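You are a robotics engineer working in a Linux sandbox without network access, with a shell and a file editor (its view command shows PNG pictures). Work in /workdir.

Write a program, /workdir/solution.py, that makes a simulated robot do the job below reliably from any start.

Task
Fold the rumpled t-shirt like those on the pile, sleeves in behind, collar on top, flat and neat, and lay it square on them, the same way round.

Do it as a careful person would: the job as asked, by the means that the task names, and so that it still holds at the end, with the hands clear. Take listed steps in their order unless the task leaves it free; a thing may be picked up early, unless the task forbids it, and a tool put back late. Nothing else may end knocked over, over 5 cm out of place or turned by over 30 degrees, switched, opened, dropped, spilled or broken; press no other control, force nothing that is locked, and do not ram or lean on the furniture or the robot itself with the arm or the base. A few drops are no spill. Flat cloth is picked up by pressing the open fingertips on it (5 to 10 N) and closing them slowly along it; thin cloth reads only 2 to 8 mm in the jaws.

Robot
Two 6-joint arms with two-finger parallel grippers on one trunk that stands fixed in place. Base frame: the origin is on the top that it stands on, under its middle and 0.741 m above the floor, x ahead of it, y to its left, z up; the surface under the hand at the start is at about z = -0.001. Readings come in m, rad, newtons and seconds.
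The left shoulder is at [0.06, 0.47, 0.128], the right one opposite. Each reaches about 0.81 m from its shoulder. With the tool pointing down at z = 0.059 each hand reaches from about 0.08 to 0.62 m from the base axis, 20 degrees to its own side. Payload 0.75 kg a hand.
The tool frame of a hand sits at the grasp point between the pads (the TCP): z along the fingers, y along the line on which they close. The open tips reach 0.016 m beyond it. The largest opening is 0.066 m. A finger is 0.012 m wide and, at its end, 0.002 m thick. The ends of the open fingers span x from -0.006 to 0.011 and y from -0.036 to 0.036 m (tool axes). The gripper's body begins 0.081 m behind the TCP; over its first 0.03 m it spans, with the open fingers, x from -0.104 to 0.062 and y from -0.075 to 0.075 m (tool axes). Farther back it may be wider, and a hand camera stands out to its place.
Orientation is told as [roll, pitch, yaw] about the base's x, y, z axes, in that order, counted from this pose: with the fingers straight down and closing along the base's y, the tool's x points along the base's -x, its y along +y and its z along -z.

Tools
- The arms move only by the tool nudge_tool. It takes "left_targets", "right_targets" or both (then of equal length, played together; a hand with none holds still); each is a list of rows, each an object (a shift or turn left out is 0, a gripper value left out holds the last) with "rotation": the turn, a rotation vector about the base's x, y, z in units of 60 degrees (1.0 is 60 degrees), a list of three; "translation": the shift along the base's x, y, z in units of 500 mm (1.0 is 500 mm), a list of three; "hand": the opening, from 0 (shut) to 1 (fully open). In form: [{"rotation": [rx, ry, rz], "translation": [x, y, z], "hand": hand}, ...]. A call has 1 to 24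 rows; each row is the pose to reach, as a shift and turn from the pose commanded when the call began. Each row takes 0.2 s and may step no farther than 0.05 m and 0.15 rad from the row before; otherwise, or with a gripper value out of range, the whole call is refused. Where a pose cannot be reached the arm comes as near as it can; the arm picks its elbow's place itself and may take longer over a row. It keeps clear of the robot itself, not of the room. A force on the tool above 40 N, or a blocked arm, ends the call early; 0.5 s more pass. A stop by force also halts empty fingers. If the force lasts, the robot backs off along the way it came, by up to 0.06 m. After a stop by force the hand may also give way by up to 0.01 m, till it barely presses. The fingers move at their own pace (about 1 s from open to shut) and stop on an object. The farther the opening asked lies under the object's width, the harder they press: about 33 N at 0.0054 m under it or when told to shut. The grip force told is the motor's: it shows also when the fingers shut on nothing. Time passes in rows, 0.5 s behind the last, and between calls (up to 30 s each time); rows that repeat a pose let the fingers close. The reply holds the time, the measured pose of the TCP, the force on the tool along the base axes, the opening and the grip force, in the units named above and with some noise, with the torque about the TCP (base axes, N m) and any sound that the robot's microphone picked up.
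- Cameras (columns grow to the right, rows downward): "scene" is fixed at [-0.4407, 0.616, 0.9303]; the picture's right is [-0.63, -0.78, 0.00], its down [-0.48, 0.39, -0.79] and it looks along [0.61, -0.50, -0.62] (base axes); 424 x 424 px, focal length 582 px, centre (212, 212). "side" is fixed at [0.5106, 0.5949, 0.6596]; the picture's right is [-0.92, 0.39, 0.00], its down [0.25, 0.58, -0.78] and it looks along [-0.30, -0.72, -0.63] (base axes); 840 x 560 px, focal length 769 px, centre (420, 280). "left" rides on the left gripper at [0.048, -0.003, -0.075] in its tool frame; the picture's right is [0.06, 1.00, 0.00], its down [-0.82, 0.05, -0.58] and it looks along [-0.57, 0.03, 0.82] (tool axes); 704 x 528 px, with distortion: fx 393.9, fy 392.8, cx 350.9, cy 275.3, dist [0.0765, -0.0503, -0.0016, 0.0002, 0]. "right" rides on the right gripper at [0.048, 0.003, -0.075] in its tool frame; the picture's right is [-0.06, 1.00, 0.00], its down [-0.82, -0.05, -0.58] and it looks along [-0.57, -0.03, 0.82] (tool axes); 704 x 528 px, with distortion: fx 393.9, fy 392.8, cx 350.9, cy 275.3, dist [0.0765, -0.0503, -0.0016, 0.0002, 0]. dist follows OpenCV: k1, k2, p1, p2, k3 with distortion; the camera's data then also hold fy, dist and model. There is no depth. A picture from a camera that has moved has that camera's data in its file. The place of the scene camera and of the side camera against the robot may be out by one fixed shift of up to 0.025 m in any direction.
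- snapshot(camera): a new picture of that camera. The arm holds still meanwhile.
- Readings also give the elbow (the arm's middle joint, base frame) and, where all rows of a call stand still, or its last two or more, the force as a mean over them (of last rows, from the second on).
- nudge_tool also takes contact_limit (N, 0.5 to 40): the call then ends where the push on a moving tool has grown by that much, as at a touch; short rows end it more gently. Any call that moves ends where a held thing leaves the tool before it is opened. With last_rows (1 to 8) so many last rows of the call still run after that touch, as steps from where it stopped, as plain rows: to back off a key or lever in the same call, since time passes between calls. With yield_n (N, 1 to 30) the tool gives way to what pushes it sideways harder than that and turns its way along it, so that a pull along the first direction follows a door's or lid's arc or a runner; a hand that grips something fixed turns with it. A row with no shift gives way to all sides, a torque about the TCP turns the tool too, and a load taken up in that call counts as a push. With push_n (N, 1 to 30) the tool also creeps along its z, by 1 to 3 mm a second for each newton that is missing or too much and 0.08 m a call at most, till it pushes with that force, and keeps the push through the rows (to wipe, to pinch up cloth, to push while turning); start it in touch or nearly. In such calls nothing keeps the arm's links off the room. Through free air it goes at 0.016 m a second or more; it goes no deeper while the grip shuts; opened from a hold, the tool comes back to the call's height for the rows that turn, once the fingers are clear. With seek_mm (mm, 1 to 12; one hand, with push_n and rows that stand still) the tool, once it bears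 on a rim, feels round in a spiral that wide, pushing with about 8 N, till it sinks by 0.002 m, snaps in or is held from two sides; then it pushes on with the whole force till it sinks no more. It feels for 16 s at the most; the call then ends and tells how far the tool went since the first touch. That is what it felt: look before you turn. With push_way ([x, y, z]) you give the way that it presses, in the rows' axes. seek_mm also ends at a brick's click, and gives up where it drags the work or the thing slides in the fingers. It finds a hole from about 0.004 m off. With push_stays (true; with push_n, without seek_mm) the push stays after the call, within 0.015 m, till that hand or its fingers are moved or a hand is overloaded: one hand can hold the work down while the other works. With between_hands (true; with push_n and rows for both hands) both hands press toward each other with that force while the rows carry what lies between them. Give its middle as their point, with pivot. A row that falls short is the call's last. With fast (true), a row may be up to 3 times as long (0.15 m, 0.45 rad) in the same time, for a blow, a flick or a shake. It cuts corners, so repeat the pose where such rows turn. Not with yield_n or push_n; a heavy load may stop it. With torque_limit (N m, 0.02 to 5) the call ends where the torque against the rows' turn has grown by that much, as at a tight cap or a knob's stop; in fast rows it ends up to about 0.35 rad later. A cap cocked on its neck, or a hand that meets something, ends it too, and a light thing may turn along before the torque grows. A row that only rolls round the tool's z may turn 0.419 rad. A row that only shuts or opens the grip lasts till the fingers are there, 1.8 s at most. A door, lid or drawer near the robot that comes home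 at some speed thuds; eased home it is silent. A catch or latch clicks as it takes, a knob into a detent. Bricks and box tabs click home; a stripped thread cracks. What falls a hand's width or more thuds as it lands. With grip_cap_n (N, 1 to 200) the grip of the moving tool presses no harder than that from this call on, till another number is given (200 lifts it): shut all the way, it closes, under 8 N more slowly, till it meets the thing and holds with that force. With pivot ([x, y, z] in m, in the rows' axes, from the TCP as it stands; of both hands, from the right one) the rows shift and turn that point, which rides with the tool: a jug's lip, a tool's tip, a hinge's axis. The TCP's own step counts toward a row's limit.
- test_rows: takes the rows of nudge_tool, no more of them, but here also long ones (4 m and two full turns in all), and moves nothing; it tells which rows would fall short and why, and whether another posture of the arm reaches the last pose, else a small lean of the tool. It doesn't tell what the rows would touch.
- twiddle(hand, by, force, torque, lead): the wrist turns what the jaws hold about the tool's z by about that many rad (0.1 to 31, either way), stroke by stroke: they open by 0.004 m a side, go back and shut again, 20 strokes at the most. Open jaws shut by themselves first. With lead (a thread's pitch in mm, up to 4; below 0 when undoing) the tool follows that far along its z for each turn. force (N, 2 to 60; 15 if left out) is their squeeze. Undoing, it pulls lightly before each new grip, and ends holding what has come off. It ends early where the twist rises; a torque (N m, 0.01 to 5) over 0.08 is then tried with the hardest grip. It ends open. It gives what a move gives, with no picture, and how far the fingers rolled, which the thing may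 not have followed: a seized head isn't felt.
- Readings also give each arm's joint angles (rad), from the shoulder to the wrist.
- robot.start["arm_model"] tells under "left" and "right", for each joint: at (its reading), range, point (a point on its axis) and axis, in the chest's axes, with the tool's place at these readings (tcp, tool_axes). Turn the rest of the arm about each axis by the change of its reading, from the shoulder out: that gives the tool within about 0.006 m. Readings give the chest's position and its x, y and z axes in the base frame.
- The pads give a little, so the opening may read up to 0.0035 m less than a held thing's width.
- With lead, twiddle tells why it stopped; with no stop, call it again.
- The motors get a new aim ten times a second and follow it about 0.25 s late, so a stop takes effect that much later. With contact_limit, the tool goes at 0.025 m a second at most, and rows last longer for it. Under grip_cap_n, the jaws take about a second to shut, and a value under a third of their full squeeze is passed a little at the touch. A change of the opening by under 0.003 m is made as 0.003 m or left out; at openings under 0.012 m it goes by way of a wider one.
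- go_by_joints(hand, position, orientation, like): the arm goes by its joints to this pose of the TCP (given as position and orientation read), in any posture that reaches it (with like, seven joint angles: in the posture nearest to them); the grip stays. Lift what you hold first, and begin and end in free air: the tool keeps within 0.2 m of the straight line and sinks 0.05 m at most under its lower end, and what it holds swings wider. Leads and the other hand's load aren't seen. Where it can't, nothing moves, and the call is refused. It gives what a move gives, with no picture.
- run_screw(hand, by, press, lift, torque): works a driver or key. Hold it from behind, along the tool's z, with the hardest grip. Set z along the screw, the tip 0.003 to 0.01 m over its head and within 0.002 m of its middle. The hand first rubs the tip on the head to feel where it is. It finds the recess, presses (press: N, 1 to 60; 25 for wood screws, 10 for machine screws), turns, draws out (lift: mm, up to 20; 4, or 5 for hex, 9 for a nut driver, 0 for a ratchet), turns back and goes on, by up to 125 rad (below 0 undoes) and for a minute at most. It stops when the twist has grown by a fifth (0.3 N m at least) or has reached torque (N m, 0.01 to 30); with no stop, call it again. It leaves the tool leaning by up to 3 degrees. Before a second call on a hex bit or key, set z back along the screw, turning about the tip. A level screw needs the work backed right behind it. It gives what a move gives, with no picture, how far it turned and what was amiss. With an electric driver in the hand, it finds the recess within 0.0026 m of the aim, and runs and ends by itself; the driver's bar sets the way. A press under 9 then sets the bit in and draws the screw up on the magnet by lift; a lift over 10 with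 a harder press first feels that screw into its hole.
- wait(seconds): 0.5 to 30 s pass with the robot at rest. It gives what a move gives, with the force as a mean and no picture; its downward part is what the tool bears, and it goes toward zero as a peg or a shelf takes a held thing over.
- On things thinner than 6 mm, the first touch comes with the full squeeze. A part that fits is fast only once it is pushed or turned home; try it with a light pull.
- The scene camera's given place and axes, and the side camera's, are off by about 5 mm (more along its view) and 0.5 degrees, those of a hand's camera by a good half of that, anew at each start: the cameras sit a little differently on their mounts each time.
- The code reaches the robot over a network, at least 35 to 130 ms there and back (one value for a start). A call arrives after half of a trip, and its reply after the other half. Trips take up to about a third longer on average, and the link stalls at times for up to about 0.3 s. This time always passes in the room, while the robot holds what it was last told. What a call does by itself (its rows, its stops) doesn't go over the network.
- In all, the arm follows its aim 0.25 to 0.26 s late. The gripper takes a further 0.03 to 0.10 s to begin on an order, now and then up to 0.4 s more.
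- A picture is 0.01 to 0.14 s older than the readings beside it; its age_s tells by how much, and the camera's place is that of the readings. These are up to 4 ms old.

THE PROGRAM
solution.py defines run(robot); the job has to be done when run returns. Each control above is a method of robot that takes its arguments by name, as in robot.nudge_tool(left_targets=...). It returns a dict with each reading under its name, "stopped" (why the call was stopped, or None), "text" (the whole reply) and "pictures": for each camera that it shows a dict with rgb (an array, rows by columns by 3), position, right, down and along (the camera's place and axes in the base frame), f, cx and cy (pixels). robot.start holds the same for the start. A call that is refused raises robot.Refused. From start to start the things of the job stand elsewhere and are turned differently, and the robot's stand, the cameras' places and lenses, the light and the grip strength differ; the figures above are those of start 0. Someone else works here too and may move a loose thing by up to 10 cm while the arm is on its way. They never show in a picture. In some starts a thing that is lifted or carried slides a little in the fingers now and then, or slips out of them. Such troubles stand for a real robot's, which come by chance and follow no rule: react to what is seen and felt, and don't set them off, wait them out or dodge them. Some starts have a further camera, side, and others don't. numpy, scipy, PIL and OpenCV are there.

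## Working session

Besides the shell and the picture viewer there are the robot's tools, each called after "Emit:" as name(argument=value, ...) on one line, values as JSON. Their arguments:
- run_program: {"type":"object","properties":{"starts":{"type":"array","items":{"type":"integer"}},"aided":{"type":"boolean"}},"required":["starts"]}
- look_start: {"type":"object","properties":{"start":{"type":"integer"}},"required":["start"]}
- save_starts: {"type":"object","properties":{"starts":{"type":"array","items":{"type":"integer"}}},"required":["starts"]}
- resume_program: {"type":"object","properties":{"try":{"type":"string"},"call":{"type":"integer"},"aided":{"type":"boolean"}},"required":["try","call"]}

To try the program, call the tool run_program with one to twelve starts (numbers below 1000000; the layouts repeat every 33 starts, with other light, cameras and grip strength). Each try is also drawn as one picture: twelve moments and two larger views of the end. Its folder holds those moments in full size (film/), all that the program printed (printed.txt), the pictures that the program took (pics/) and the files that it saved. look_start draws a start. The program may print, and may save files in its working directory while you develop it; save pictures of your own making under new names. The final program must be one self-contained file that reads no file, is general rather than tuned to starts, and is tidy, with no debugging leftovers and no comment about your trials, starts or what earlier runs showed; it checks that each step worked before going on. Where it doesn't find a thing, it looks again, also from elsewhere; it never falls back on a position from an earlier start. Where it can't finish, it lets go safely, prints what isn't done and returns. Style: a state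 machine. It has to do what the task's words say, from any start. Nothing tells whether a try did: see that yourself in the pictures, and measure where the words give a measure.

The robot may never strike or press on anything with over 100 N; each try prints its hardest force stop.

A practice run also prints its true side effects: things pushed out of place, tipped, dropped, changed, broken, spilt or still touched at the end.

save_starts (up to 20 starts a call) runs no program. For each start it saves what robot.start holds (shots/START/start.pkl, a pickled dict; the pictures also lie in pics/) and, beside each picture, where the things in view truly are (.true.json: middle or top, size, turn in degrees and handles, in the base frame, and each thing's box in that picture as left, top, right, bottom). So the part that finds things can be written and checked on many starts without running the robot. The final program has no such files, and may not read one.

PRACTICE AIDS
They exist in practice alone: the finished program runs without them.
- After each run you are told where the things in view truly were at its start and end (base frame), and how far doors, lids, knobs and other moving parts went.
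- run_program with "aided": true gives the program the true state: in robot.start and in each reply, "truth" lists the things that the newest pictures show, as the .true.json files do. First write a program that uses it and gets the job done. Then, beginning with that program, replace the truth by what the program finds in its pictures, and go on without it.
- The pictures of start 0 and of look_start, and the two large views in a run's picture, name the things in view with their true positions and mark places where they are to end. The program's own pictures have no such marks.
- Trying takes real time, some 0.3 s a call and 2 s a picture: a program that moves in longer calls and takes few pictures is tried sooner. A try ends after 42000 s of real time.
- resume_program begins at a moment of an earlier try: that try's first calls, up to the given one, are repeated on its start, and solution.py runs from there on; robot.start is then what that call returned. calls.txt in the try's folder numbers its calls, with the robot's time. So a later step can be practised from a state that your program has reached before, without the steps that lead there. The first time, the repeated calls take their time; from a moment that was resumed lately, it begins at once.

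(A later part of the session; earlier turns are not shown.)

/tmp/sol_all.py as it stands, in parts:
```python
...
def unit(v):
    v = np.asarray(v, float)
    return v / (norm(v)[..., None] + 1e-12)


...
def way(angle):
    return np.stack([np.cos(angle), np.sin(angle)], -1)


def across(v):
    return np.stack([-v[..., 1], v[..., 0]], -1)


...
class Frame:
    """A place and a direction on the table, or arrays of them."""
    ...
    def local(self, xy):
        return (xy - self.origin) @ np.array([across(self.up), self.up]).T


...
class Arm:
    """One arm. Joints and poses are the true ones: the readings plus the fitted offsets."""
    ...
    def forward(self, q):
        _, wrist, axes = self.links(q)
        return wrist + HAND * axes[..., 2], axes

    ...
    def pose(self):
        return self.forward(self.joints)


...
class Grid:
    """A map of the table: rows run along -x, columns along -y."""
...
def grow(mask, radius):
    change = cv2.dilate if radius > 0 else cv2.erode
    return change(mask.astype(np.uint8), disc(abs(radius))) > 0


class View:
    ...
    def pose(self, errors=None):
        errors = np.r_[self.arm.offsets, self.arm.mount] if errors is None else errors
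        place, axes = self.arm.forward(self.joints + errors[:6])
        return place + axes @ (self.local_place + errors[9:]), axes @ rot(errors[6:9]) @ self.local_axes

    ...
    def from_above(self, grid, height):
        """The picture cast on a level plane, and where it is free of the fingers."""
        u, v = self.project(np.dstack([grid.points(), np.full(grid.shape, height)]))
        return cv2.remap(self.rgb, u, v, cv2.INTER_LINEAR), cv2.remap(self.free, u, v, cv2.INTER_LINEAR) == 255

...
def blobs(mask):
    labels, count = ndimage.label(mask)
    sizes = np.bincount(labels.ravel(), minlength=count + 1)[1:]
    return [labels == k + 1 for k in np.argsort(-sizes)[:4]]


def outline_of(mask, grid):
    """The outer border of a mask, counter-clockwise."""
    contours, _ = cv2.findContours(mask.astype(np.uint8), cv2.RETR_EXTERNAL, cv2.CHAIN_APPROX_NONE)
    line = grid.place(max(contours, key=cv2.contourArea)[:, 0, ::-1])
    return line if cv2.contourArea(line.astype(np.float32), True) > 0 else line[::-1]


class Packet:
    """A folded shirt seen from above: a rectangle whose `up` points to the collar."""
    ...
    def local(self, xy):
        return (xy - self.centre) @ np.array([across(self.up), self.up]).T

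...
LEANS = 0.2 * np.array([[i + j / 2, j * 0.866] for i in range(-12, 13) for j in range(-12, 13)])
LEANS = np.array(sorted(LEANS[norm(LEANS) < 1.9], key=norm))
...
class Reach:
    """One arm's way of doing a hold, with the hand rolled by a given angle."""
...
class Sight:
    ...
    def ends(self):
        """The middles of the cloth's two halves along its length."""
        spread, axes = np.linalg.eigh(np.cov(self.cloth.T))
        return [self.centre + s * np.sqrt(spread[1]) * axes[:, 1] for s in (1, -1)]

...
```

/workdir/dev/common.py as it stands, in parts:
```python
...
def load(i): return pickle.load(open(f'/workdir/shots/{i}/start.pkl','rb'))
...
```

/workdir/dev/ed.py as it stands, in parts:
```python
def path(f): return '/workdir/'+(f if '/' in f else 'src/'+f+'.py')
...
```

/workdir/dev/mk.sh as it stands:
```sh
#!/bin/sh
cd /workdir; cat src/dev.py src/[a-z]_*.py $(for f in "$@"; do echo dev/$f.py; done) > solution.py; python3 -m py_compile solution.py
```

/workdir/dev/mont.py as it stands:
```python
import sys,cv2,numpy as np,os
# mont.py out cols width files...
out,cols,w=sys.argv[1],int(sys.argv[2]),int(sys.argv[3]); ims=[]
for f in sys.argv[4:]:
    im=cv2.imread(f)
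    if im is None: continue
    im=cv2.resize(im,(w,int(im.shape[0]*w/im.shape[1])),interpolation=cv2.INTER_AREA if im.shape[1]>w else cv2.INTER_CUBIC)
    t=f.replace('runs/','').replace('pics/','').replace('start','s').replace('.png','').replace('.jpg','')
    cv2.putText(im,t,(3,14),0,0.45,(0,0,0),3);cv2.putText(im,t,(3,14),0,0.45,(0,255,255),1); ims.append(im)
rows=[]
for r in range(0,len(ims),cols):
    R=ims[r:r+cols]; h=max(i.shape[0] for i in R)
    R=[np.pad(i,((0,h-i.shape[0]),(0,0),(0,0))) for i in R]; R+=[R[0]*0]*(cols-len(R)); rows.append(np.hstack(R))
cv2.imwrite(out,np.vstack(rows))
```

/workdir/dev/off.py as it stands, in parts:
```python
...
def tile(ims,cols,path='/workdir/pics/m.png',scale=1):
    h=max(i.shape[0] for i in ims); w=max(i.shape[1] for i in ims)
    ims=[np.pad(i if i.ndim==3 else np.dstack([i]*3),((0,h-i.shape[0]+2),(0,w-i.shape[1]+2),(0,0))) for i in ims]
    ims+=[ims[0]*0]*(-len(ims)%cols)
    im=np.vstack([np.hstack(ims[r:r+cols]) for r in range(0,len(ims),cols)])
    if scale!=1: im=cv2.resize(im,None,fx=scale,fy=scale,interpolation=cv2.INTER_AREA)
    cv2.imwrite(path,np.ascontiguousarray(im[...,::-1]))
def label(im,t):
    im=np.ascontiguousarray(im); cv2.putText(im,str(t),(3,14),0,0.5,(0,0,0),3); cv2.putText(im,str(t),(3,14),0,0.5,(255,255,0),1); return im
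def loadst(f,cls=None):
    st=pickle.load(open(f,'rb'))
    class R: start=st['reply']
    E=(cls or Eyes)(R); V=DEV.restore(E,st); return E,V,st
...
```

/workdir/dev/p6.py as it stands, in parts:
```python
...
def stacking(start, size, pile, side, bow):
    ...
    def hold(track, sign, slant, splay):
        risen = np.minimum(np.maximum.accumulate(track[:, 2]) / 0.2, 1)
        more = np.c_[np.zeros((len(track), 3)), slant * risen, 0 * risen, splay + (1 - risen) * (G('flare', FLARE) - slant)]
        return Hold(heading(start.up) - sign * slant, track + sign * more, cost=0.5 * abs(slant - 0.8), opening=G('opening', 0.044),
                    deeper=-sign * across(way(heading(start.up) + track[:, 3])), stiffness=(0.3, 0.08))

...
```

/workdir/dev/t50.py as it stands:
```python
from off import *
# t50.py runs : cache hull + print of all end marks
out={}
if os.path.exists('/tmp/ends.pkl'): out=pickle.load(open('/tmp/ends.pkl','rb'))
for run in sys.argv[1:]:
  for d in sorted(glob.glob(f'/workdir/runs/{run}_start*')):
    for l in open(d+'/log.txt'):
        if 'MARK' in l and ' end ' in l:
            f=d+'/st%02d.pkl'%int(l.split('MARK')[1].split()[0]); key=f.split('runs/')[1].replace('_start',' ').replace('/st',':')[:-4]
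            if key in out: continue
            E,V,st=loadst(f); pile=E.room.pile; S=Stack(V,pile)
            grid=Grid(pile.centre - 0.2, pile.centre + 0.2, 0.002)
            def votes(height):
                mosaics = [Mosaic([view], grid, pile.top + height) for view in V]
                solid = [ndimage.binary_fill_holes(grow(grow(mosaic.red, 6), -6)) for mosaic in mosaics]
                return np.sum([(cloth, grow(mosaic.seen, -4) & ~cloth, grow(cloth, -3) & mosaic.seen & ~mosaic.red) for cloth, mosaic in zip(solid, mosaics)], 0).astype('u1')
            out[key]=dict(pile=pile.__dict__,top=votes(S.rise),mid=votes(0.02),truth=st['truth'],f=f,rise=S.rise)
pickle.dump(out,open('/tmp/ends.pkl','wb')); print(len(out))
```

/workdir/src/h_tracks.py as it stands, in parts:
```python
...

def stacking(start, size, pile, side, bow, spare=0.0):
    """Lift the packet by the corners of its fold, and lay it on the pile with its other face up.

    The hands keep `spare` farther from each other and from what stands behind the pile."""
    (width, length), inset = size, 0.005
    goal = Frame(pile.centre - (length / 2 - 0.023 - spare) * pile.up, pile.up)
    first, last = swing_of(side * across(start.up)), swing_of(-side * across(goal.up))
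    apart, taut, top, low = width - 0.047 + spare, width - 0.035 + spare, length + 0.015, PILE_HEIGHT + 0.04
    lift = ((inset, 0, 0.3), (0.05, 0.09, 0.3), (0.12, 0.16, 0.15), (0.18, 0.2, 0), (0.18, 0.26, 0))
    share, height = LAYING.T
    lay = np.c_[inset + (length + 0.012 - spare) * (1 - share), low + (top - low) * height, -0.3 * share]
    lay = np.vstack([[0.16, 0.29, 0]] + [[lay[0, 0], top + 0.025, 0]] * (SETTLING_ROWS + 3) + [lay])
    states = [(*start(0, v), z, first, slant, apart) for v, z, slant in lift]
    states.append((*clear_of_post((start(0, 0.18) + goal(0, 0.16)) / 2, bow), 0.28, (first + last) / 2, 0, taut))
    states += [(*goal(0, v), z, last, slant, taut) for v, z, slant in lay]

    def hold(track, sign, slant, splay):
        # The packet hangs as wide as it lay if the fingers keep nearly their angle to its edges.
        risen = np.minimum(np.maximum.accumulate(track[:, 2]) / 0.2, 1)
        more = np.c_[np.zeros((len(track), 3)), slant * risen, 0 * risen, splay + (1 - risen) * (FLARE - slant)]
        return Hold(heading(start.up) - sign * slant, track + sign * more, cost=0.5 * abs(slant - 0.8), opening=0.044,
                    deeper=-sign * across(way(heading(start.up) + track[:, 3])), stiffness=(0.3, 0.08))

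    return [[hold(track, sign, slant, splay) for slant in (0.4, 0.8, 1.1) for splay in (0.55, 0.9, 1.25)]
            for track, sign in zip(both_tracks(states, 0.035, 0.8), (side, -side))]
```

View /workdir/pics/m.png

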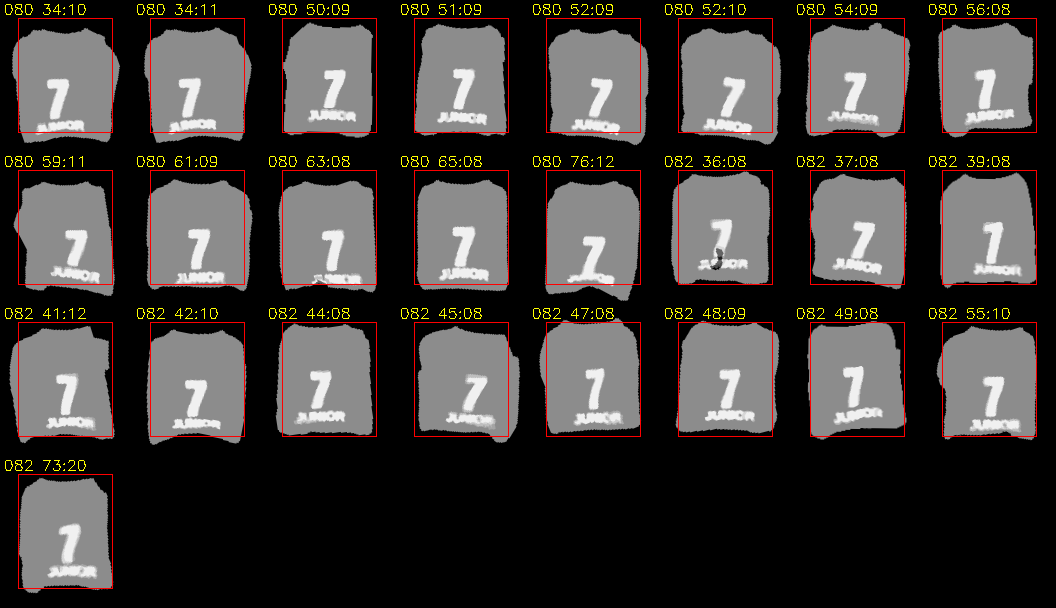

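```bash
cd /workdir/dev && cat t44.py; cat > t52.py <<'E'
from off import *
import re
D=pickle.load(open('/tmp/ends.pkl','rb')); arms={'left':Arm('left',1),'right':Arm('right',-1)}
for key,d in D.items():
    if len(sys.argv)>1 and key[:3] not in sys.argv[1:]: continue
    dd=os.path.dirname(d['f']); k=int(d['f'][-6:-4]); 
    if not os.path.exists(dd+'/plan%02d.pkl'%(k-1)): continue
    plan=pickle.load(open(dd+'/plan%02d.pkl'%(k-1),'rb'))
    if len(plan)<2: continue
    log=open(dd+'/log.txt').read().split('MARK %d end'%k)[0]; op=eval(log.split('] pinch ')[-1].split('\n')[0][2:]); w=re.findall(r'sides \[([\d. ]+)\]',log)[-1]
    pile=Packet.__new__(Packet); pile.__dict__.update(d['pile']); grid=Grid(pile.centre - 0.2, pile.centre + 0.2, 0.002)
    cloth,bare,_=d['mid']; hull=blobs(grow(grow((cloth>1)&(bare==0),-2),2))[0]; u,v=pile.local(outline_of(hull,grid)).T
    st=pickle.load(open(d['f'],'rb')); s=''; vh=np.mean([pile.local(t[-1,:2])[1] for _,_,t,_ in plan]); uc=(u[v<-0.07].max()+u[v<-0.07].min())/2
    for (n,inw,tr,J),o in sorted(zip(plan,op),key=lambda e:pile.local(e[0][2][-1,:2])[0]):
        a=arms[n]; a.__dict__.update(st['arms'][n=='right']); hu,hv=pile.local(tr[-1,:2]); sg=np.sign(hu)
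        R=a.forward(J[-1])[1]; R0=a.forward(J[1])[1]; z=R[:,2]; y=R[:,1]; B=np.array([sg*across(pile.up),pile.up]); yy=B@y[:2]; yy*=np.sign(yy[1])
        oth=[p for p in plan if p[0]!=n][0]; ln=unit(oth[2][0,:2]-tr[0,:2]); sl=np.arcsin(way(inw)@ln)
        s+=' | %s ear %3.0f side %3.0f op %.1f slant %.1f pz %.2f z(out,up) %s close %3.0f'%(n[0],1e3*(hv-v[sg*(u-uc)>0.04].min()),1e3*((sg*u[v<-0.07]).max()-abs(hu)),o*1e3,sl,np.arccos(-R0[2,2]),np.round(B@z[:2],2),np.degrees(np.arctan2(-yy[0],yy[1])))
    print(key,w,'mid %3.0f'%(1e3*(vh-v[(abs(u-uc)<0.02)&(v<0)].mean())),'neck %3.0f'%(1e3*(pile.local(np.array(d['truth']['neck'][:2]))[1]-vh)),s)
E
python t52.py
```

```text
from off import *
import re
# per hand: grip, end attitude, truth corner beyond the hand
for d in sys.argv[1:]:
  for f in sorted(glob.glob(f'/workdir/runs/{d.replace("_","_start")}/st*.pkl')):
    k=int(f[-6:-4]); pf=f[:-8]+'plan%02d.pkl'%(k-1)
    if 'MARK %d end'%k not in open(os.path.dirname(f)+'/log.txt').read() or not os.path.exists(pf): continue
    plan=pickle.load(open(pf,'rb'))
    if len(plan)<2: continue
    st=pickle.load(open(f,'rb')); P=st['room']['pile']; F=Frame(P['centre'],P['up']); D=Frame(np.zeros(2),P['up']); n=st['n']
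    L=[l for l in open(os.path.dirname(f)+'/moves.txt') if n-30<int(re.search(r'c(\d+)\]',l).group(1))<n]
    k=[i for i,l in enumerate(L) if 'push_n' in l][0]; j=[i for i,l in enumerate(L) if i>k and 'op 0.45' in l][0]
    C=F.local(np.array(st['truth']['corners'])[:,:2]); C=C[np.lexsort((-C[:,0],C[:,1]>0))]; out=[]
    for c,(name,inw,tr,Q) in zip(C,sorted(plan,key=lambda p:-F.local(p[2][-1,:2])[0])):
        a=Arm(name,1 if name=='left' else -1); s=[x for x in L[j-1].split('|') if x.startswith(' '+name[0])][0]
        err=np.array(re.search(r'err \[(.*?)\]',s).group(1).split(),float); m=a.forward(Q[-1])[1]; e=F.local(tr[-1,:2])
        out.append('%s beyond %s ev%3d ez%3d z%s op %s'%(name[0],np.round((c-e)*1e3).astype(int),D.local(err[:2])[1],err[2],np.round(D.local(m[:2,2]),1),s.split('op')[1].split()[1][3:]))
    print(d,*out,sep=' | ')
080 34:10 0.152 0.228 mid  24 neck 190  | r ear  35 side  34 op 4.4 slant 0.8 pz 0.31 z(out,up) [-0.43  0.11] close   0 | l ear  36 side  34 op 8.5 slant 0.8 pz 0.68 z(out,up) [-0.95  0.09] close  -0
080 50:09 0.148 0.23  mid  13 neck 200  | l ear  24 side  28 op 5.0 slant 0.8 pz 0.40 z(out,up) [-0.78  0.18] close   0 | r ear  20 side  34 op 5.3 slant 0.8 pz 0.40 z(out,up) [-0.78  0.18] close  -0
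080 51:09 0.157 0.228 mid  14 neck 201  | l ear  22 side  28 op 4.5 slant 0.8 pz 0.40 z(out,up) [-0.78  0.18] close  -0 | r ear  21 side  32 op 4.2 slant 0.8 pz 0.40 z(out,up) [-0.78  0.18] close   0
080 52:09 0.162 0.227 mid  25 neck 183  | l ear  41 side  41 op 7.2 slant 0.8 pz 0.59 z(out,up) [ 0.18 -0.05] close   0 | r ear  23 side  23 op 6.2 slant 0.8 pz 0.40 z(out,up) [-0.88  0.12] close  -0
080 54:09 0.155 0.227 mid  10 neck 199  | l ear  25 side  30 op 5.9 slant 0.8 pz 0.32 z(out,up) [-0.52  0.25] close  -0 | r ear  23 side  43 op 6.3 slant 0.8 pz 0.68 z(out,up) [-0.91  0.19] close  -0
080 56:08 0.148 0.224 mid   9 neck 198  | l ear  10 side  28 op 2.4 slant 0.8 pz 0.40 z(out,up) [-0.78  0.18] close  -0 | r ear  27 side  40 op 5.4 slant 0.8 pz 0.31 z(out,up) [-0.52  0.25] close   0
080 59:11 0.152 0.233 mid  20 neck 186  | r ear  36 side  39 op 5.2 slant 0.4 pz 0.44 z(out,up) [0.01 0.25] close   0 | l ear  25 side  22 op 5.9 slant 0.8 pz 0.68 z(out,up) [-0.95  0.09] close  -0
080 61:09 0.174 0.227 mid  21 neck 188  | r ear  29 side  34 op 7.3 slant 0.8 pz 0.32 z(out,up) [-0.21  0.29] close  -0 | l ear  26 side  31 op 7.0 slant 0.8 pz 0.68 z(out,up) [-0.9   0.13] close   0
080 63:08 0.153 0.227 mid  17 neck 189  | l ear  32 side  35 op 4.5 slant 0.8 pz 0.40 z(out,up) [-0.78  0.18] close  -0 | r ear  27 side  40 op 4.5 slant 0.8 pz 0.44 z(out,up) [-0.52  0.25] close   0
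080 65:08 0.162 0.226 mid  25 neck 193  | l ear  29 side  30 op 3.8 slant 0.4 pz 0.59 z(out,up) [-0.52  0.25] close  -0 | r ear  27 side  26 op 5.3 slant 0.8 pz 0.68 z(out,up) [-0.98  0.  ] close   0
080 76:12 0.152 0.234 mid  18 neck 184  | r ear  45 side  28 op 5.0 slant 0.8 pz 0.55 z(out,up) [-0.7  -0.11] close   0 | l ear  32 side  37 op 7.6 slant 0.8 pz 0.31 z(out,up) [-0.46 -0.15] close  -0
082 36:08 0.162 0.228 mid  20 neck 192  | l ear  27 side  23 op 5.5 slant 0.8 pz 0.40 z(out,up) [-0.78  0.18] close  -0 | r ear  26 side  43 op 4.7 slant 0.8 pz 0.68 z(out,up) [-0.81  0.07] close   0
082 37:08 0.158 0.227 mid  20 neck 188  | l ear  37 side  33 op 5.1 slant 0.4 pz 0.59 z(out,up) [-0.36  0.28] close  -0 | r ear  20 side  28 op 3.5 slant 0.4 pz 0.77 z(out,up) [-0.68  0.22] close   0
082 39:08 0.164 0.226 mid  24 neck 193  | r ear  26 side  28 op 4.2 slant 0.8 pz 0.32 z(out,up) [-0.28  0.4 ] close   0 | l ear  36 side  33 op 7.2 slant 0.8 pz 0.40 z(out,up) [-0.52 -0.25] close  -0
082 41:12 0.168 0.231 mid  22 neck 191  | r ear  32 side  31 op 5.4 slant 0.8 pz 0.32 z(out,up) [-0.52  0.25] close  -0 | l ear  39 side  33 op 6.4 slant 0.8 pz 0.40 z(out,up) [-0.59 -0.13] close   0
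082 42:10 0.161 0.228 mid  22 neck 188  | r ear  41 side  30 op 5.9 slant 0.8 pz 0.32 z(out,up) [-0.21 -0.03] close   0 | l ear  44 side  36 op 7.0 slant 0.8 pz 0.68 z(out,up) [-0.78  0.14] close  -0
082 44:08 0.167 0.227 mid  20 neck 198  | l ear  25 side  20 op 4.0 slant 0.8 pz 0.31 z(out,up) [-0.52  0.25] close  -0 | r ear  25 side  40 op 6.2 slant 0.8 pz 0.40 z(out,up) [-0.78  0.18] close   0
082 45:08 0.158 0.227 mid  19 neck 189  | l ear  40 side  51 op 4.2 slant 0.8 pz 0.72 z(out,up) [-0.56 -0.18] close  -0 | r ear  17 side  24 op 6.6 slant 0.8 pz 0.55 z(out,up) [-0.78  0.19] close   0
082 47:08 0.156 0.226 mid  15 neck 209  | l ear  15 side  34 op 2.3 slant 0.8 pz 0.31 z(out,up) [-0.52  0.25] close   0 | r ear  23 side  34 op 6.7 slant 0.8 pz 0.40 z(out,up) [-0.78  0.18] close  -0
082 48:09 0.165 0.23  mid  12 neck 200  | l ear  20 side  38 op 3.7 slant 0.8 pz 0.68 z(out,up) [-0.95  0.09] close  -0 | r ear  18 side  34 op 3.4 slant 0.8 pz 0.31 z(out,up) [-0.52  0.25] close   0
082 49:08 0.161 0.231 mid  10 neck 204  | l ear  10 side  34 op 2.9 slant 0.8 pz 0.31 z(out,up) [-0.52  0.25] close   0 | r ear  32 side  30 op 6.8 slant 0.8 pz 0.40 z(out,up) [-0.78  0.18] close  -0
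082 55:10 0.156 0.227 mid  23 neck 188  | r ear  35 side  31 op 6.5 slant 0.4 pz 0.59 z(out,up) [-0.39  0.43] close  -0 | l ear  34 side  31 op 6.4 slant 0.8 pz 0.40 z(out,up) [-0.72  0.09] close   0
082 73:20 0.161 0.227 mid  22 neck 187  | l ear  31 side  31 op 6.2 slant 0.8 pz 0.68 z(out,up) [-0.95  0.09] close   0 | r ear  37 side  24 op 5.7 slant 0.8 pz 0.31 z(out,up) [-0.52  0.25] close  -0
```

```bash
cd /workdir/dev && cat > ob2.py <<'E'
from off import *
# ob2.py cols marks : the two views from over the fold end, rectified at the top's height, fold end only
ims=[]
for f in sys.argv[2:]:
    E,V,st=loadst(f); P=E.room.pile; F=Frame(P.centre,P.up)
    class RG(Grid):
        def points(s): p=Grid.points(s); return F(p[...,1],p[...,0])
    g=RG((-0.155,-0.125),(-0.055,0.125),0.0005)
    v=min(V,key=lambda v:P.local(v.pose()[0][:2])[1]); rgb,_=v.from_above(g,P.top+0.02); r=rgb[...,0].astype('f4'); m=np.median(r[20:80,100:400])
    im=np.clip((r/m-0.3)*230,0,255).astype('u1'); ims.append(label(np.dstack([im]*3),f.split('runs/')[1]))
tile(ims,int(sys.argv[1]))
E
L=$(for s in 082_start42 082_start48 080_start65 082_start41 082_start39 082_start55 082_start47 082_start49 082_start44 082_start73 082_start37 080_start51; do ls ../runs/$s/st*.pkl | tail -1; done); python ob2.py 3 $L; cat p6.py; cat v3.py; cat queue.txt
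```

```text
def _pop():
    if os.environ.get('OFFLINE'): return eval(os.environ.get('VAR', '{}'))
    L = open('/workdir/dev/queue.txt').read().strip().split('\n'); open('/workdir/dev/queue.txt', 'w').write('\n'.join(L[1:] or L)); DEV.log('VAR', L[0]); return eval(L[0])
VAR = _pop(); G = VAR.get
MOVES_FOR_A_NEW_TRY = 100
def _carry(self, plan):
    n = len(plan[0].joints); cuts = [2] + [n - k for k in VAR.get('film', [14])] + [n]
    for a, b in zip(cuts, cuts[1:]):
        ok = self.play({r.arm: [(q, 0.0) for q in r.joints[a:b]] for r in plan})
        DEV.shots(self, G('cams', ['side']))
    return ok
Hands.carry = _carry

def stacking(start, size, pile, side, bow):
    (width, length), inset = size, G('iv', 0.005)
    goal = Frame(pile.centre - (length / 2 - G('shift', 0.02)) * pile.up, pile.up)
    first, last = swing_of(side * across(start.up)), swing_of(-side * across(goal.up))
    apart = width - 2 * G('iu', 0.0145)
    taut, top, low = apart + G('stretch', 0.012), length + G('top', 0.015), PILE_HEIGHT + G('low', 0.02)
    lift = ((inset, 0, 0.3), (0.05, 0.09, 0.3), (0.12, 0.16, 0.15), (0.18, 0.2, 0), (0.18, 0.26, 0))
    share, height = np.array(G('path', LAYING)).T
    lay = np.c_[inset + (length + G('more', 0.015)) * (1 - share), low + (top - low) * height, -G('slant', 0.3) * share]
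    if G('pull'):
        lay[:, 0] += G('pull'); lay = np.vstack([lay, lay[-1] - [G('pull'), G('sink', 0), 0]])
    lay = np.vstack([[0.16, 0.29, 0]] + [[lay[0, 0], top + 0.025, 0]] * (SETTLING_ROWS + 3) + [lay])
    states = [(*start(0, v), z, first, slant, apart) for v, z, slant in lift]
    states.append((*clear_of_post((start(0, 0.18) + goal(0, 0.16)) / 2, bow), 0.28, (first + last) / 2, 0, taut))
    states += [(*goal(0, v), z, last, slant, taut) for v, z, slant in lay]

    def hold(track, sign, slant, splay):
        risen = np.minimum(np.maximum.accumulate(track[:, 2]) / 0.2, 1)
        more = np.c_[np.zeros((len(track), 3)), slant * risen, 0 * risen, splay + (1 - risen) * (G('flare', FLARE) - slant)]
        return Hold(heading(start.up) - sign * slant, track + sign * more, cost=0.5 * abs(slant - 0.8), opening=G('opening', 0.044),
                    deeper=-sign * across(way(heading(start.up) + track[:, 3])), stiffness=(0.3, 0.08))

    return [[hold(track, sign, slant, splay) for slant in G('slants', (0.4, 0.8, 1.1)) for splay in G('splays', (0.55, 0.9, 1.25))]
            for track, sign in zip(both_tracks(states, 0.035, 0.8), (side, -side))]
from hm import *
# v3.py runs... : hang picture, held at end, close-up, ortho
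rows=[[],[],[],[]]
def crop(f,p,size,n=(255,260)):
    c=json.load(open(f[:-3]+'json')); d=p-c['position']; z=d@c['along']; u,v=c['cx']+c['f']*(d@c['right'])/z,c['cy']+c['f']*(d@c['down'])/z; s=255/(size*c['f']/z)
    im=cv2.warpAffine(cv2.imread(f)[...,::-1],np.array([[s,0,n[0]/2-s*u],[0,s,n[1]/2-s*v]]),n,flags=cv2.INTER_CUBIC); return np.clip(im*(215/np.percentile(im,95)),0,255).astype('u1')
if __name__=='__main__':
  for run in sys.argv[1:]:
    f=sorted(glob.glob(f'/workdir/runs/{run}*/st*.pkl'))[-1]; E,V,st=loadst(f); P=E.room.pile
    fs=[x for x in sorted(glob.glob(f'/workdir/runs/{run}*/pics/*_s[ic]*.png')) if '/000_' not in x]
    if fs: rows[0].append(crop(fs[0],at(P.centre+0.15*P.up,0.16),0.3)); rows[1].append(crop(fs[-1],at(P.centre,0.06),0.32))
    g=RG(P.centre,P.up,0.15,0.001); H,C=sweep(V,g,E.room.table+np.arange(0,0.1,0.002))
    im=np.clip(C*220,0,255).astype('u1').copy(); cv2.rectangle(im,px(g,(0.1145,0.0945)),px(g,(-0.1145,-0.0945)),(0,0,0))
    S=Stack(V,P); rows[3].append(label(im[20:280],run+' h%d %dx%d'%(st['truth']['top_z']*1e3-E.room.table*1e3 if st['truth'] else 0,*(S.edges.sum(0)*1e3))))
    v=V[0]; c=np.array(v.project(at(P.centre,P.top+0.02)[None])).ravel(); s=0.82
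    rows[2].append(np.clip(1.3*cv2.warpAffine(v.rgb,np.array([[s,0,127-s*c[0]],[0,s,130-s*c[1]]]),(255,260),flags=cv2.INTER_CUBIC),0,255).astype('u1'))
  tile(sum(rows,[]),len(rows[3]))
dict(pull=0.0, shift=0.012, more=0.02, low=0.04, slant=0.5, iu=0.025, flare=-0.1)
```

View /workdir/pics/m.png

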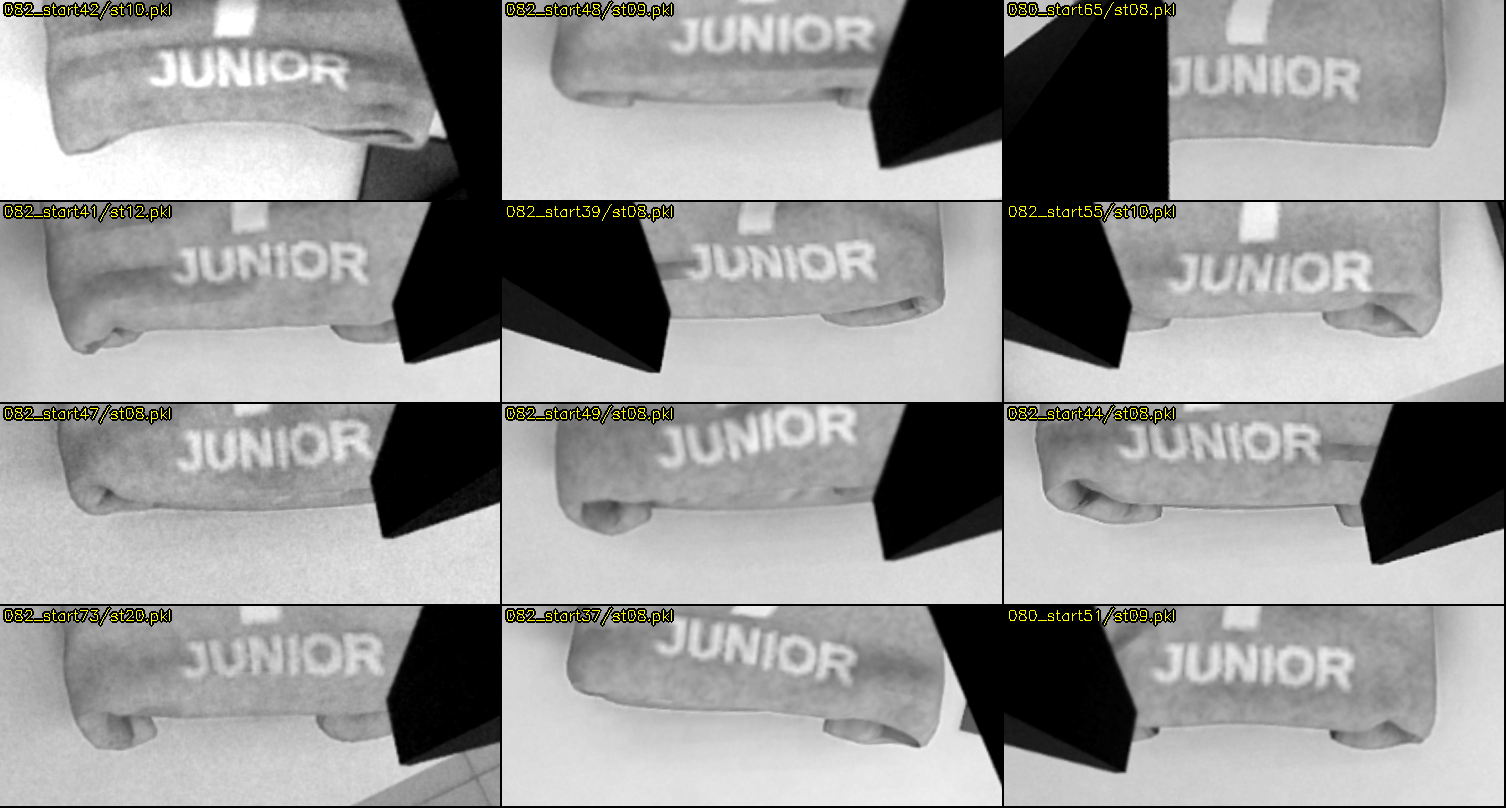

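```bash
ls -l /workdir/pics/m.png
```

```text
-rw-r--r-- 1 agent agent 1105189 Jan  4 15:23 /workdir/pics/m.png
```

```bash
cd /workdir/dev && cat pc.py; for s in 42 55 73 48 47 49; do grep push_n ../runs/082_start$s/moves.txt | tail -1 | sed 's/left joints.*//' | cut -c1-230; done; ls ../runs/082_start42/pics | tail -22 | grep png | tr '\n' ' '
```

```text
import sys,glob,subprocess
# pc.py cols width run_start:call ...  -> the snapshots of these calls
fs=[]
for a in sys.argv[3:]:
    d,c=a.split(':'); d='/workdir/runs/'+d.replace('_','_start')
    calls=[int(l.split()[0]) for l in open(d+'/calls.txt') if 'snapshot' in l]
    pics=sorted((p for p in glob.glob(d+'/pics/*.png')),key=lambda p:int(p.split('/')[-1].split('_')[0]))
    k=min(i for i,n in enumerate(calls) if n>=int(c)); fs.append(pics[k-len(calls)])
subprocess.run(['python','/workdir/dev/mont.py','/workdir/pics/m.png',*sys.argv[1:3],*fs])
[2026 c252] t 476.8 7 {'push_n': 5, 'push_way': [0, 0, -1]} | r [0.385 0.034 0.035] err [ -1.  -2. -16.] F [-0.2, -1.8, 10.7] op 0.67 0.0441 0.5 | l [0.422 0.154 0.036] err [ -0.   2. -15.] F [-2.5, 4.9, 11.5] op 0.67 0.0429 0.0 
[1950 c250] t 456.1 7 {'push_n': 5, 'push_way': [0, 0, -1]} | r [0.367 0.035 0.033] err [ -0.  -1. -15.] F [-1.3, -2.7, 9.7] op 0.67 0.0437 0.1 | l [0.386 0.155 0.034] err [  0.   2. -14.] F [-0.7, 2.8, 12.8] op 0.67 0.0432 0.1 
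[3629 c478] t 848.7 7 {'push_n': 5, 'push_way': [0, 0, -1]} | l [ 0.178 -0.041  0.023] err [  2.   2. -15.] F [2.0, 3.5, 11.9] op 0.67 0.0442 1.0 | r [ 0.124 -0.145  0.021] err [ 1. -2. -9.] F [-1.2, -3.1, 11.1] op 0.67 0.0441 0.3
[1733 c229] t 409.6 7 {'push_n': 5, 'push_way': [0, 0, -1]} | r [ 0.152 -0.22   0.022] err [-1. -0. -9.] F [-2.4, -3.5, 20.2] op 0.67 0.0437 0.9 | l [ 0.225 -0.117  0.035] err [  1.   3. -18.] F [0.4, 2.5, 8.4] op 0.67 0.0446 1.7 
[1631 c214] t 427.8 7 {'push_n': 5, 'push_way': [0, 0, -1]} | r [ 0.145 -0.097  0.031] err [ -0.   0. -10.] F [0.7, 0.5, 9.1] op 0.67 0.0439 0.1 | l [0.196 0.013 0.029] err [ -2.   2. -13.] F [-0.7, 0.5, 11.5] op 0.67 0.0443 1.6 
[1592 c213] t 420.8 7 {'push_n': 5, 'push_way': [0, 0, -1]} | r [ 0.157 -0.107  0.035] err [  1.  -1. -11.] F [-0.4, -2.8, 10.9] op 0.67 0.0442 1.1 | l [0.197 0.014 0.035] err [ -1.   1. -13.] F [-0.7, 2.6, 12.5] op 0.67 0.0442 1.
282_right.png 285_right.png 287_right.png 290_right.png 291_left.png 294_right.png 295_left.png 305_right.png 307_right.png 309_right.png 311_right.png 
```

```bash
cd /workdir/dev && cat > pc2.py <<'E'
import sys,glob,re,cv2,numpy as np
from off import tile,label
# pc2.py cols run_start... : crops of the two pictures at the last press
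ims=[]
for a in sys.argv[2:]:
    d='/workdir/runs/'+a.replace('_','_start'); c=int(re.findall(r'c(\d+)\][^\n]*push_n',open(d+'/moves.txt').read())[-1])
    calls=[int(l.split()[0]) for l in open(d+'/calls.txt') if 'snapshot' in l]
    pics=sorted(glob.glob(d+'/pics/*.png'),key=lambda p:int(p.split('/')[-1].split('_')[0])); k=min(i for i,n in enumerate(calls) if n>=c)
    op=eval(open(d+'/log.txt').read().split('] pinch ')[-1].split('\n')[0][2:])
    for j in (0,1):
        f=pics[k+j-len(calls)]; im=cv2.imread(f)[120:400,190:510,::-1]; ims.append(label(np.clip(im*(210/np.percentile(im,97)),0,255).astype('u1'),a+' '+f.split('_')[-1][0]+' %.1f'%(op[j]*1e3)))
tile(ims,int(sys.argv[1]),scale=0.78)
E
python pc2.py 6 082_42 082_55 082_73 082_48 082_47 082_49
```

```text
(no output)
```

View /workdir/pics/m.png

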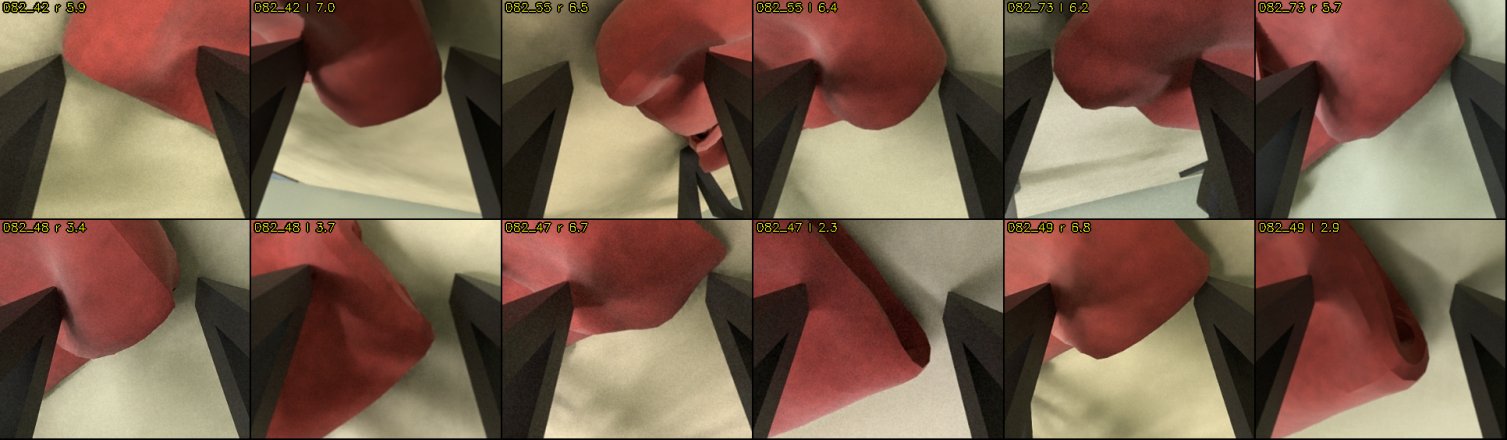

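```bash
cd /workdir/dev
python - <<'E'
s=open('p6.py').read()
s=s.replace("def stacking(start, size, pile, side, bow):","def stacking(start, size, pile, side, bow, spare=0.0):").replace("G('shift', 0.02)","G('shift', 0.023) - spare").replace("G('iu', 0.0145)","G('iu', 0.0235) + spare").replace("G('low', 0.02)","G('low', 0.04)").replace("G('more', 0.015)","G('more', 0.012) - spare").replace("G('cams', ['side'])","G('cams', ['scene'])")
s+='''
_init = Reach.__init__
def _init2(self, arm, hold, roll, room):
    _init(self, arm, hold, roll, room)
    if hold.stiffness == (0.3, 0.08): self.leaning[-1] = np.array(G('end', (0.7, 1))) @ LEANS.T ** 2
Reach.__init__ = _init2
'''
open('p6.py','w').write(s)
E
cat > queue.txt <<'E'
dict(iv=-0.001)
dict(iv=0.001, iu=0.019)
dict(opening=0.034, iv=0.003)
dict(end=(0.7, 8), slant=0.45)
E
./mk.sh p6; grep MARK ../runs/082_start42/log.txt | tail -2; ls ../runs/082_start42/pics | grep -c side;  ls ../runs/082_start55/pics | grep -c side; grep MARK ../runs/082_start55/log.txt | tail -2
```

```text
[1959 c238] MARK 9 inspect t 452.8
[2283 c270] MARK 10 end t 511.7
2
2
[1889 c236] MARK 9 inspect t 438.6
[2267 c269] MARK 10 end t 485.3
```

```bash
cd /workdir/dev && sed -i "s/G('cams', \['scene'\])/G('cams', ['side'])/" p6.py && ./mk.sh p6
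```

```text
(no output)
```

Emit:
resume_program(try="082_start42", call=238, aided=true)

```text
start 42: the program ran to its end; ended at 515 s after 35 calls; force stops 0; side effects: none; picture: runs/083_start42/film.png
truly, at the start (base frame, m): red t-shirt middle [0.259, 0.078, 0.014], its own corners (two of the hem, then the upper outer ends) [[0.206, 0.06, -0.004], [0.263, 0.083, -0.006], [0.284, 0.012, -0.006], [0.227, 0.197, -0.006]], the middle of its top edge [0.308, 0.107, -0.005], 22% lying open; folded red t-shirt middle [0.279, -0.26, 0.024], turned -80.0 degrees; folded red t-shirt middle [0.29, -0.248, 0.003], turned -83.0 degrees
truly, at the end (base frame, m): red t-shirt middle [0.265, -0.257, 0.048], its own corners (two of the hem, then the upper outer ends) [[0.336, -0.194, 0.044], [0.338, -0.276, 0.036], [0.259, -0.292, 0.04], [0.297, -0.227, 0.051]], the middle of its top edge [0.39, -0.226, 0.039], 31% lying open; folded red t-shirt middle [0.279, -0.262, 0.024], turned -78.0 degrees; folded red t-shirt middle [0.289, -0.25, 0.003], turned -81.0 degrees
The t-shirt lies folded on the pile.
```

Emit:
resume_program(try="082_start42", call=238, aided=true)

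```text
start 42: the program ran to its end; ended at 519 s after 35 calls; force stops 0; side effects: none; picture: runs/084_start42/film.png
truly, at the start (base frame, m): red t-shirt middle [0.259, 0.078, 0.014], its own corners (two of the hem, then the upper outer ends) [[0.206, 0.06, -0.004], [0.263, 0.083, -0.006], [0.284, 0.012, -0.006], [0.227, 0.197, -0.006]], the middle of its top edge [0.308, 0.107, -0.005], 22% lying open; folded red t-shirt middle [0.279, -0.26, 0.024], turned -80.0 degrees; folded red t-shirt middle [0.29, -0.248, 0.003], turned -83.0 degrees
truly, at the end (base frame, m): red t-shirt middle [0.258, -0.274, 0.049], its own corners (two of the hem, then the upper outer ends) [[0.327, -0.22, 0.048], [0.336, -0.304, 0.046], [0.259, -0.33, 0.038], [0.299, -0.265, 0.045]], the middle of its top edge [0.382, -0.258, 0.036], 29% lying open; folded red t-shirt middle [0.279, -0.262, 0.024], turned -78.0 degrees; folded red t-shirt middle [0.289, -0.25, 0.003], turned -81.0 degrees
The t-shirt lies folded on the pile.
```

Emit:
resume_program(try="082_start42", call=238, aided=true)

```text
start 42: the program ran to its end; ended at 519 s after 35 calls; force stops 0; side effects: none; picture: runs/085_start42/film.png
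truly, at the start (base frame, m): red t-shirt middle [0.259, 0.078, 0.014], its own corners (two of the hem, then the upper outer ends) [[0.206, 0.06, -0.004], [0.263, 0.083, -0.006], [0.284, 0.012, -0.006], [0.227, 0.197, -0.006]], the middle of its top edge [0.308, 0.107, -0.005], 22% lying open; folded red t-shirt middle [0.279, -0.26, 0.024], turned -80.0 degrees; folded red t-shirt middle [0.29, -0.248, 0.003], turned -83.0 degrees
truly, at the end (base frame, m): red t-shirt middle [0.26, -0.28, 0.047], its own corners (two of the hem, then the upper outer ends) [[0.337, -0.227, 0.047], [0.337, -0.324, 0.048], [0.264, -0.276, 0.041], [0.302, -0.248, 0.035]], the middle of its top edge [0.386, -0.276, 0.036], 29% lying open; folded red t-shirt middle [0.279, -0.262, 0.024], turned -78.0 degrees; folded red t-shirt middle [0.289, -0.25, 0.003], turned -81.0 degrees
The t-shirt lies folded on the pile.
```

Emit:
resume_program(try="082_start42", call=238, aided=true)

```text
start 42: the program ran to its end; ended at 519 s after 35 calls; force stops 0; side effects: none; picture: runs/086_start42/film.png
truly, at the start (base frame, m): red t-shirt middle [0.259, 0.078, 0.014], its own corners (two of the hem, then the upper outer ends) [[0.206, 0.06, -0.004], [0.263, 0.083, -0.006], [0.284, 0.012, -0.006], [0.227, 0.197, -0.006]], the middle of its top edge [0.308, 0.107, -0.005], 22% lying open; folded red t-shirt middle [0.279, -0.26, 0.024], turned -80.0 degrees; folded red t-shirt middle [0.29, -0.248, 0.003], turned -83.0 degrees
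truly, at the end (base frame, m): red t-shirt middle [0.254, -0.263, 0.048], its own corners (two of the hem, then the upper outer ends) [[0.321, -0.185, 0.048], [0.339, -0.305, 0.047], [0.266, -0.277, 0.036], [0.301, -0.244, 0.036]], the middle of its top edge [0.377, -0.243, 0.036], 30% lying open; folded red t-shirt middle [0.279, -0.262, 0.024], turned -78.0 degrees; folded red t-shirt middle [0.289, -0.25, 0.003], turned -81.0 degrees
The t-shirt lies folded on the pile.
```

```bash
cd /workdir/dev && python t50.py 083 084 085 086 && python t52.py 083 084 085 086 && python t51.py | tail -4 && python v3.py 083 084 085 086
```

```text
29
083 42:10 0.161 0.228 mid  15 neck 213  | r ear  20 side  25 op 2.7 slant 0.8 pz 0.40 z(out,up) [-0.56 -0.18] close   0 | l ear  23 side  43 op 3.9 slant 0.8 pz 0.40 z(out,up) [-0.78  0.18] close  -0
084 42:10 0.161 0.228 mid  24 neck 197  | r ear  38 side  31 op 4.7 slant 0.8 pz 0.32 z(out,up) [-0.21 -0.03] close   0 | l ear  31 side  25 op 5.1 slant 0.8 pz 0.40 z(out,up) [-0.78  0.18] close  -0
085 42:10 0.161 0.228 mid  24 neck 195  | r ear  45 side  43 op 5.1 slant 0.8 pz 0.32 z(out,up) [-0.21 -0.03] close   0 | l ear  25 side  28 op 5.9 slant 0.8 pz 0.68 z(out,up) [-0.78  0.14] close  -0
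086 42:10 0.161 0.228 mid  23 neck 191  | r ear  40 side  31 op 5.5 slant 0.8 pz 0.32 z(out,up) [-0.09  0.22] close  -0 | l ear  41 side  38 op 7.0 slant 0.8 pz 0.68 z(out,up) [-0.78  0.23] close  -0
083 42:10 turn hull -4 print -0 neck 3 ears [ 3.  8. 12.] size [206. 234.] off [ 1. -2.] fill 0.87 neck [ 11. 121.] mid [ 4. -8.]
084 42:10 turn hull -3 print -4 neck -4 ears [4. 2. 9.] size [193. 226.] off [ -7. -11.] fill 0.91 neck [-19. 107.] mid [-11. -18.]
085 42:10 turn hull -2 print -9 neck -9 ears [ 6.  2. 18.] size [201. 231.] off [-12. -12.] fill 0.87 neck [-37. 107.] mid [-17. -17.]
086 42:10 turn hull -2 print -1 neck -2 ears [ 2.  4. 16.] size [202. 228.] off [  1. -14.] fill 0.89 neck [ -3. 105.] mid [  0. -20.]
```

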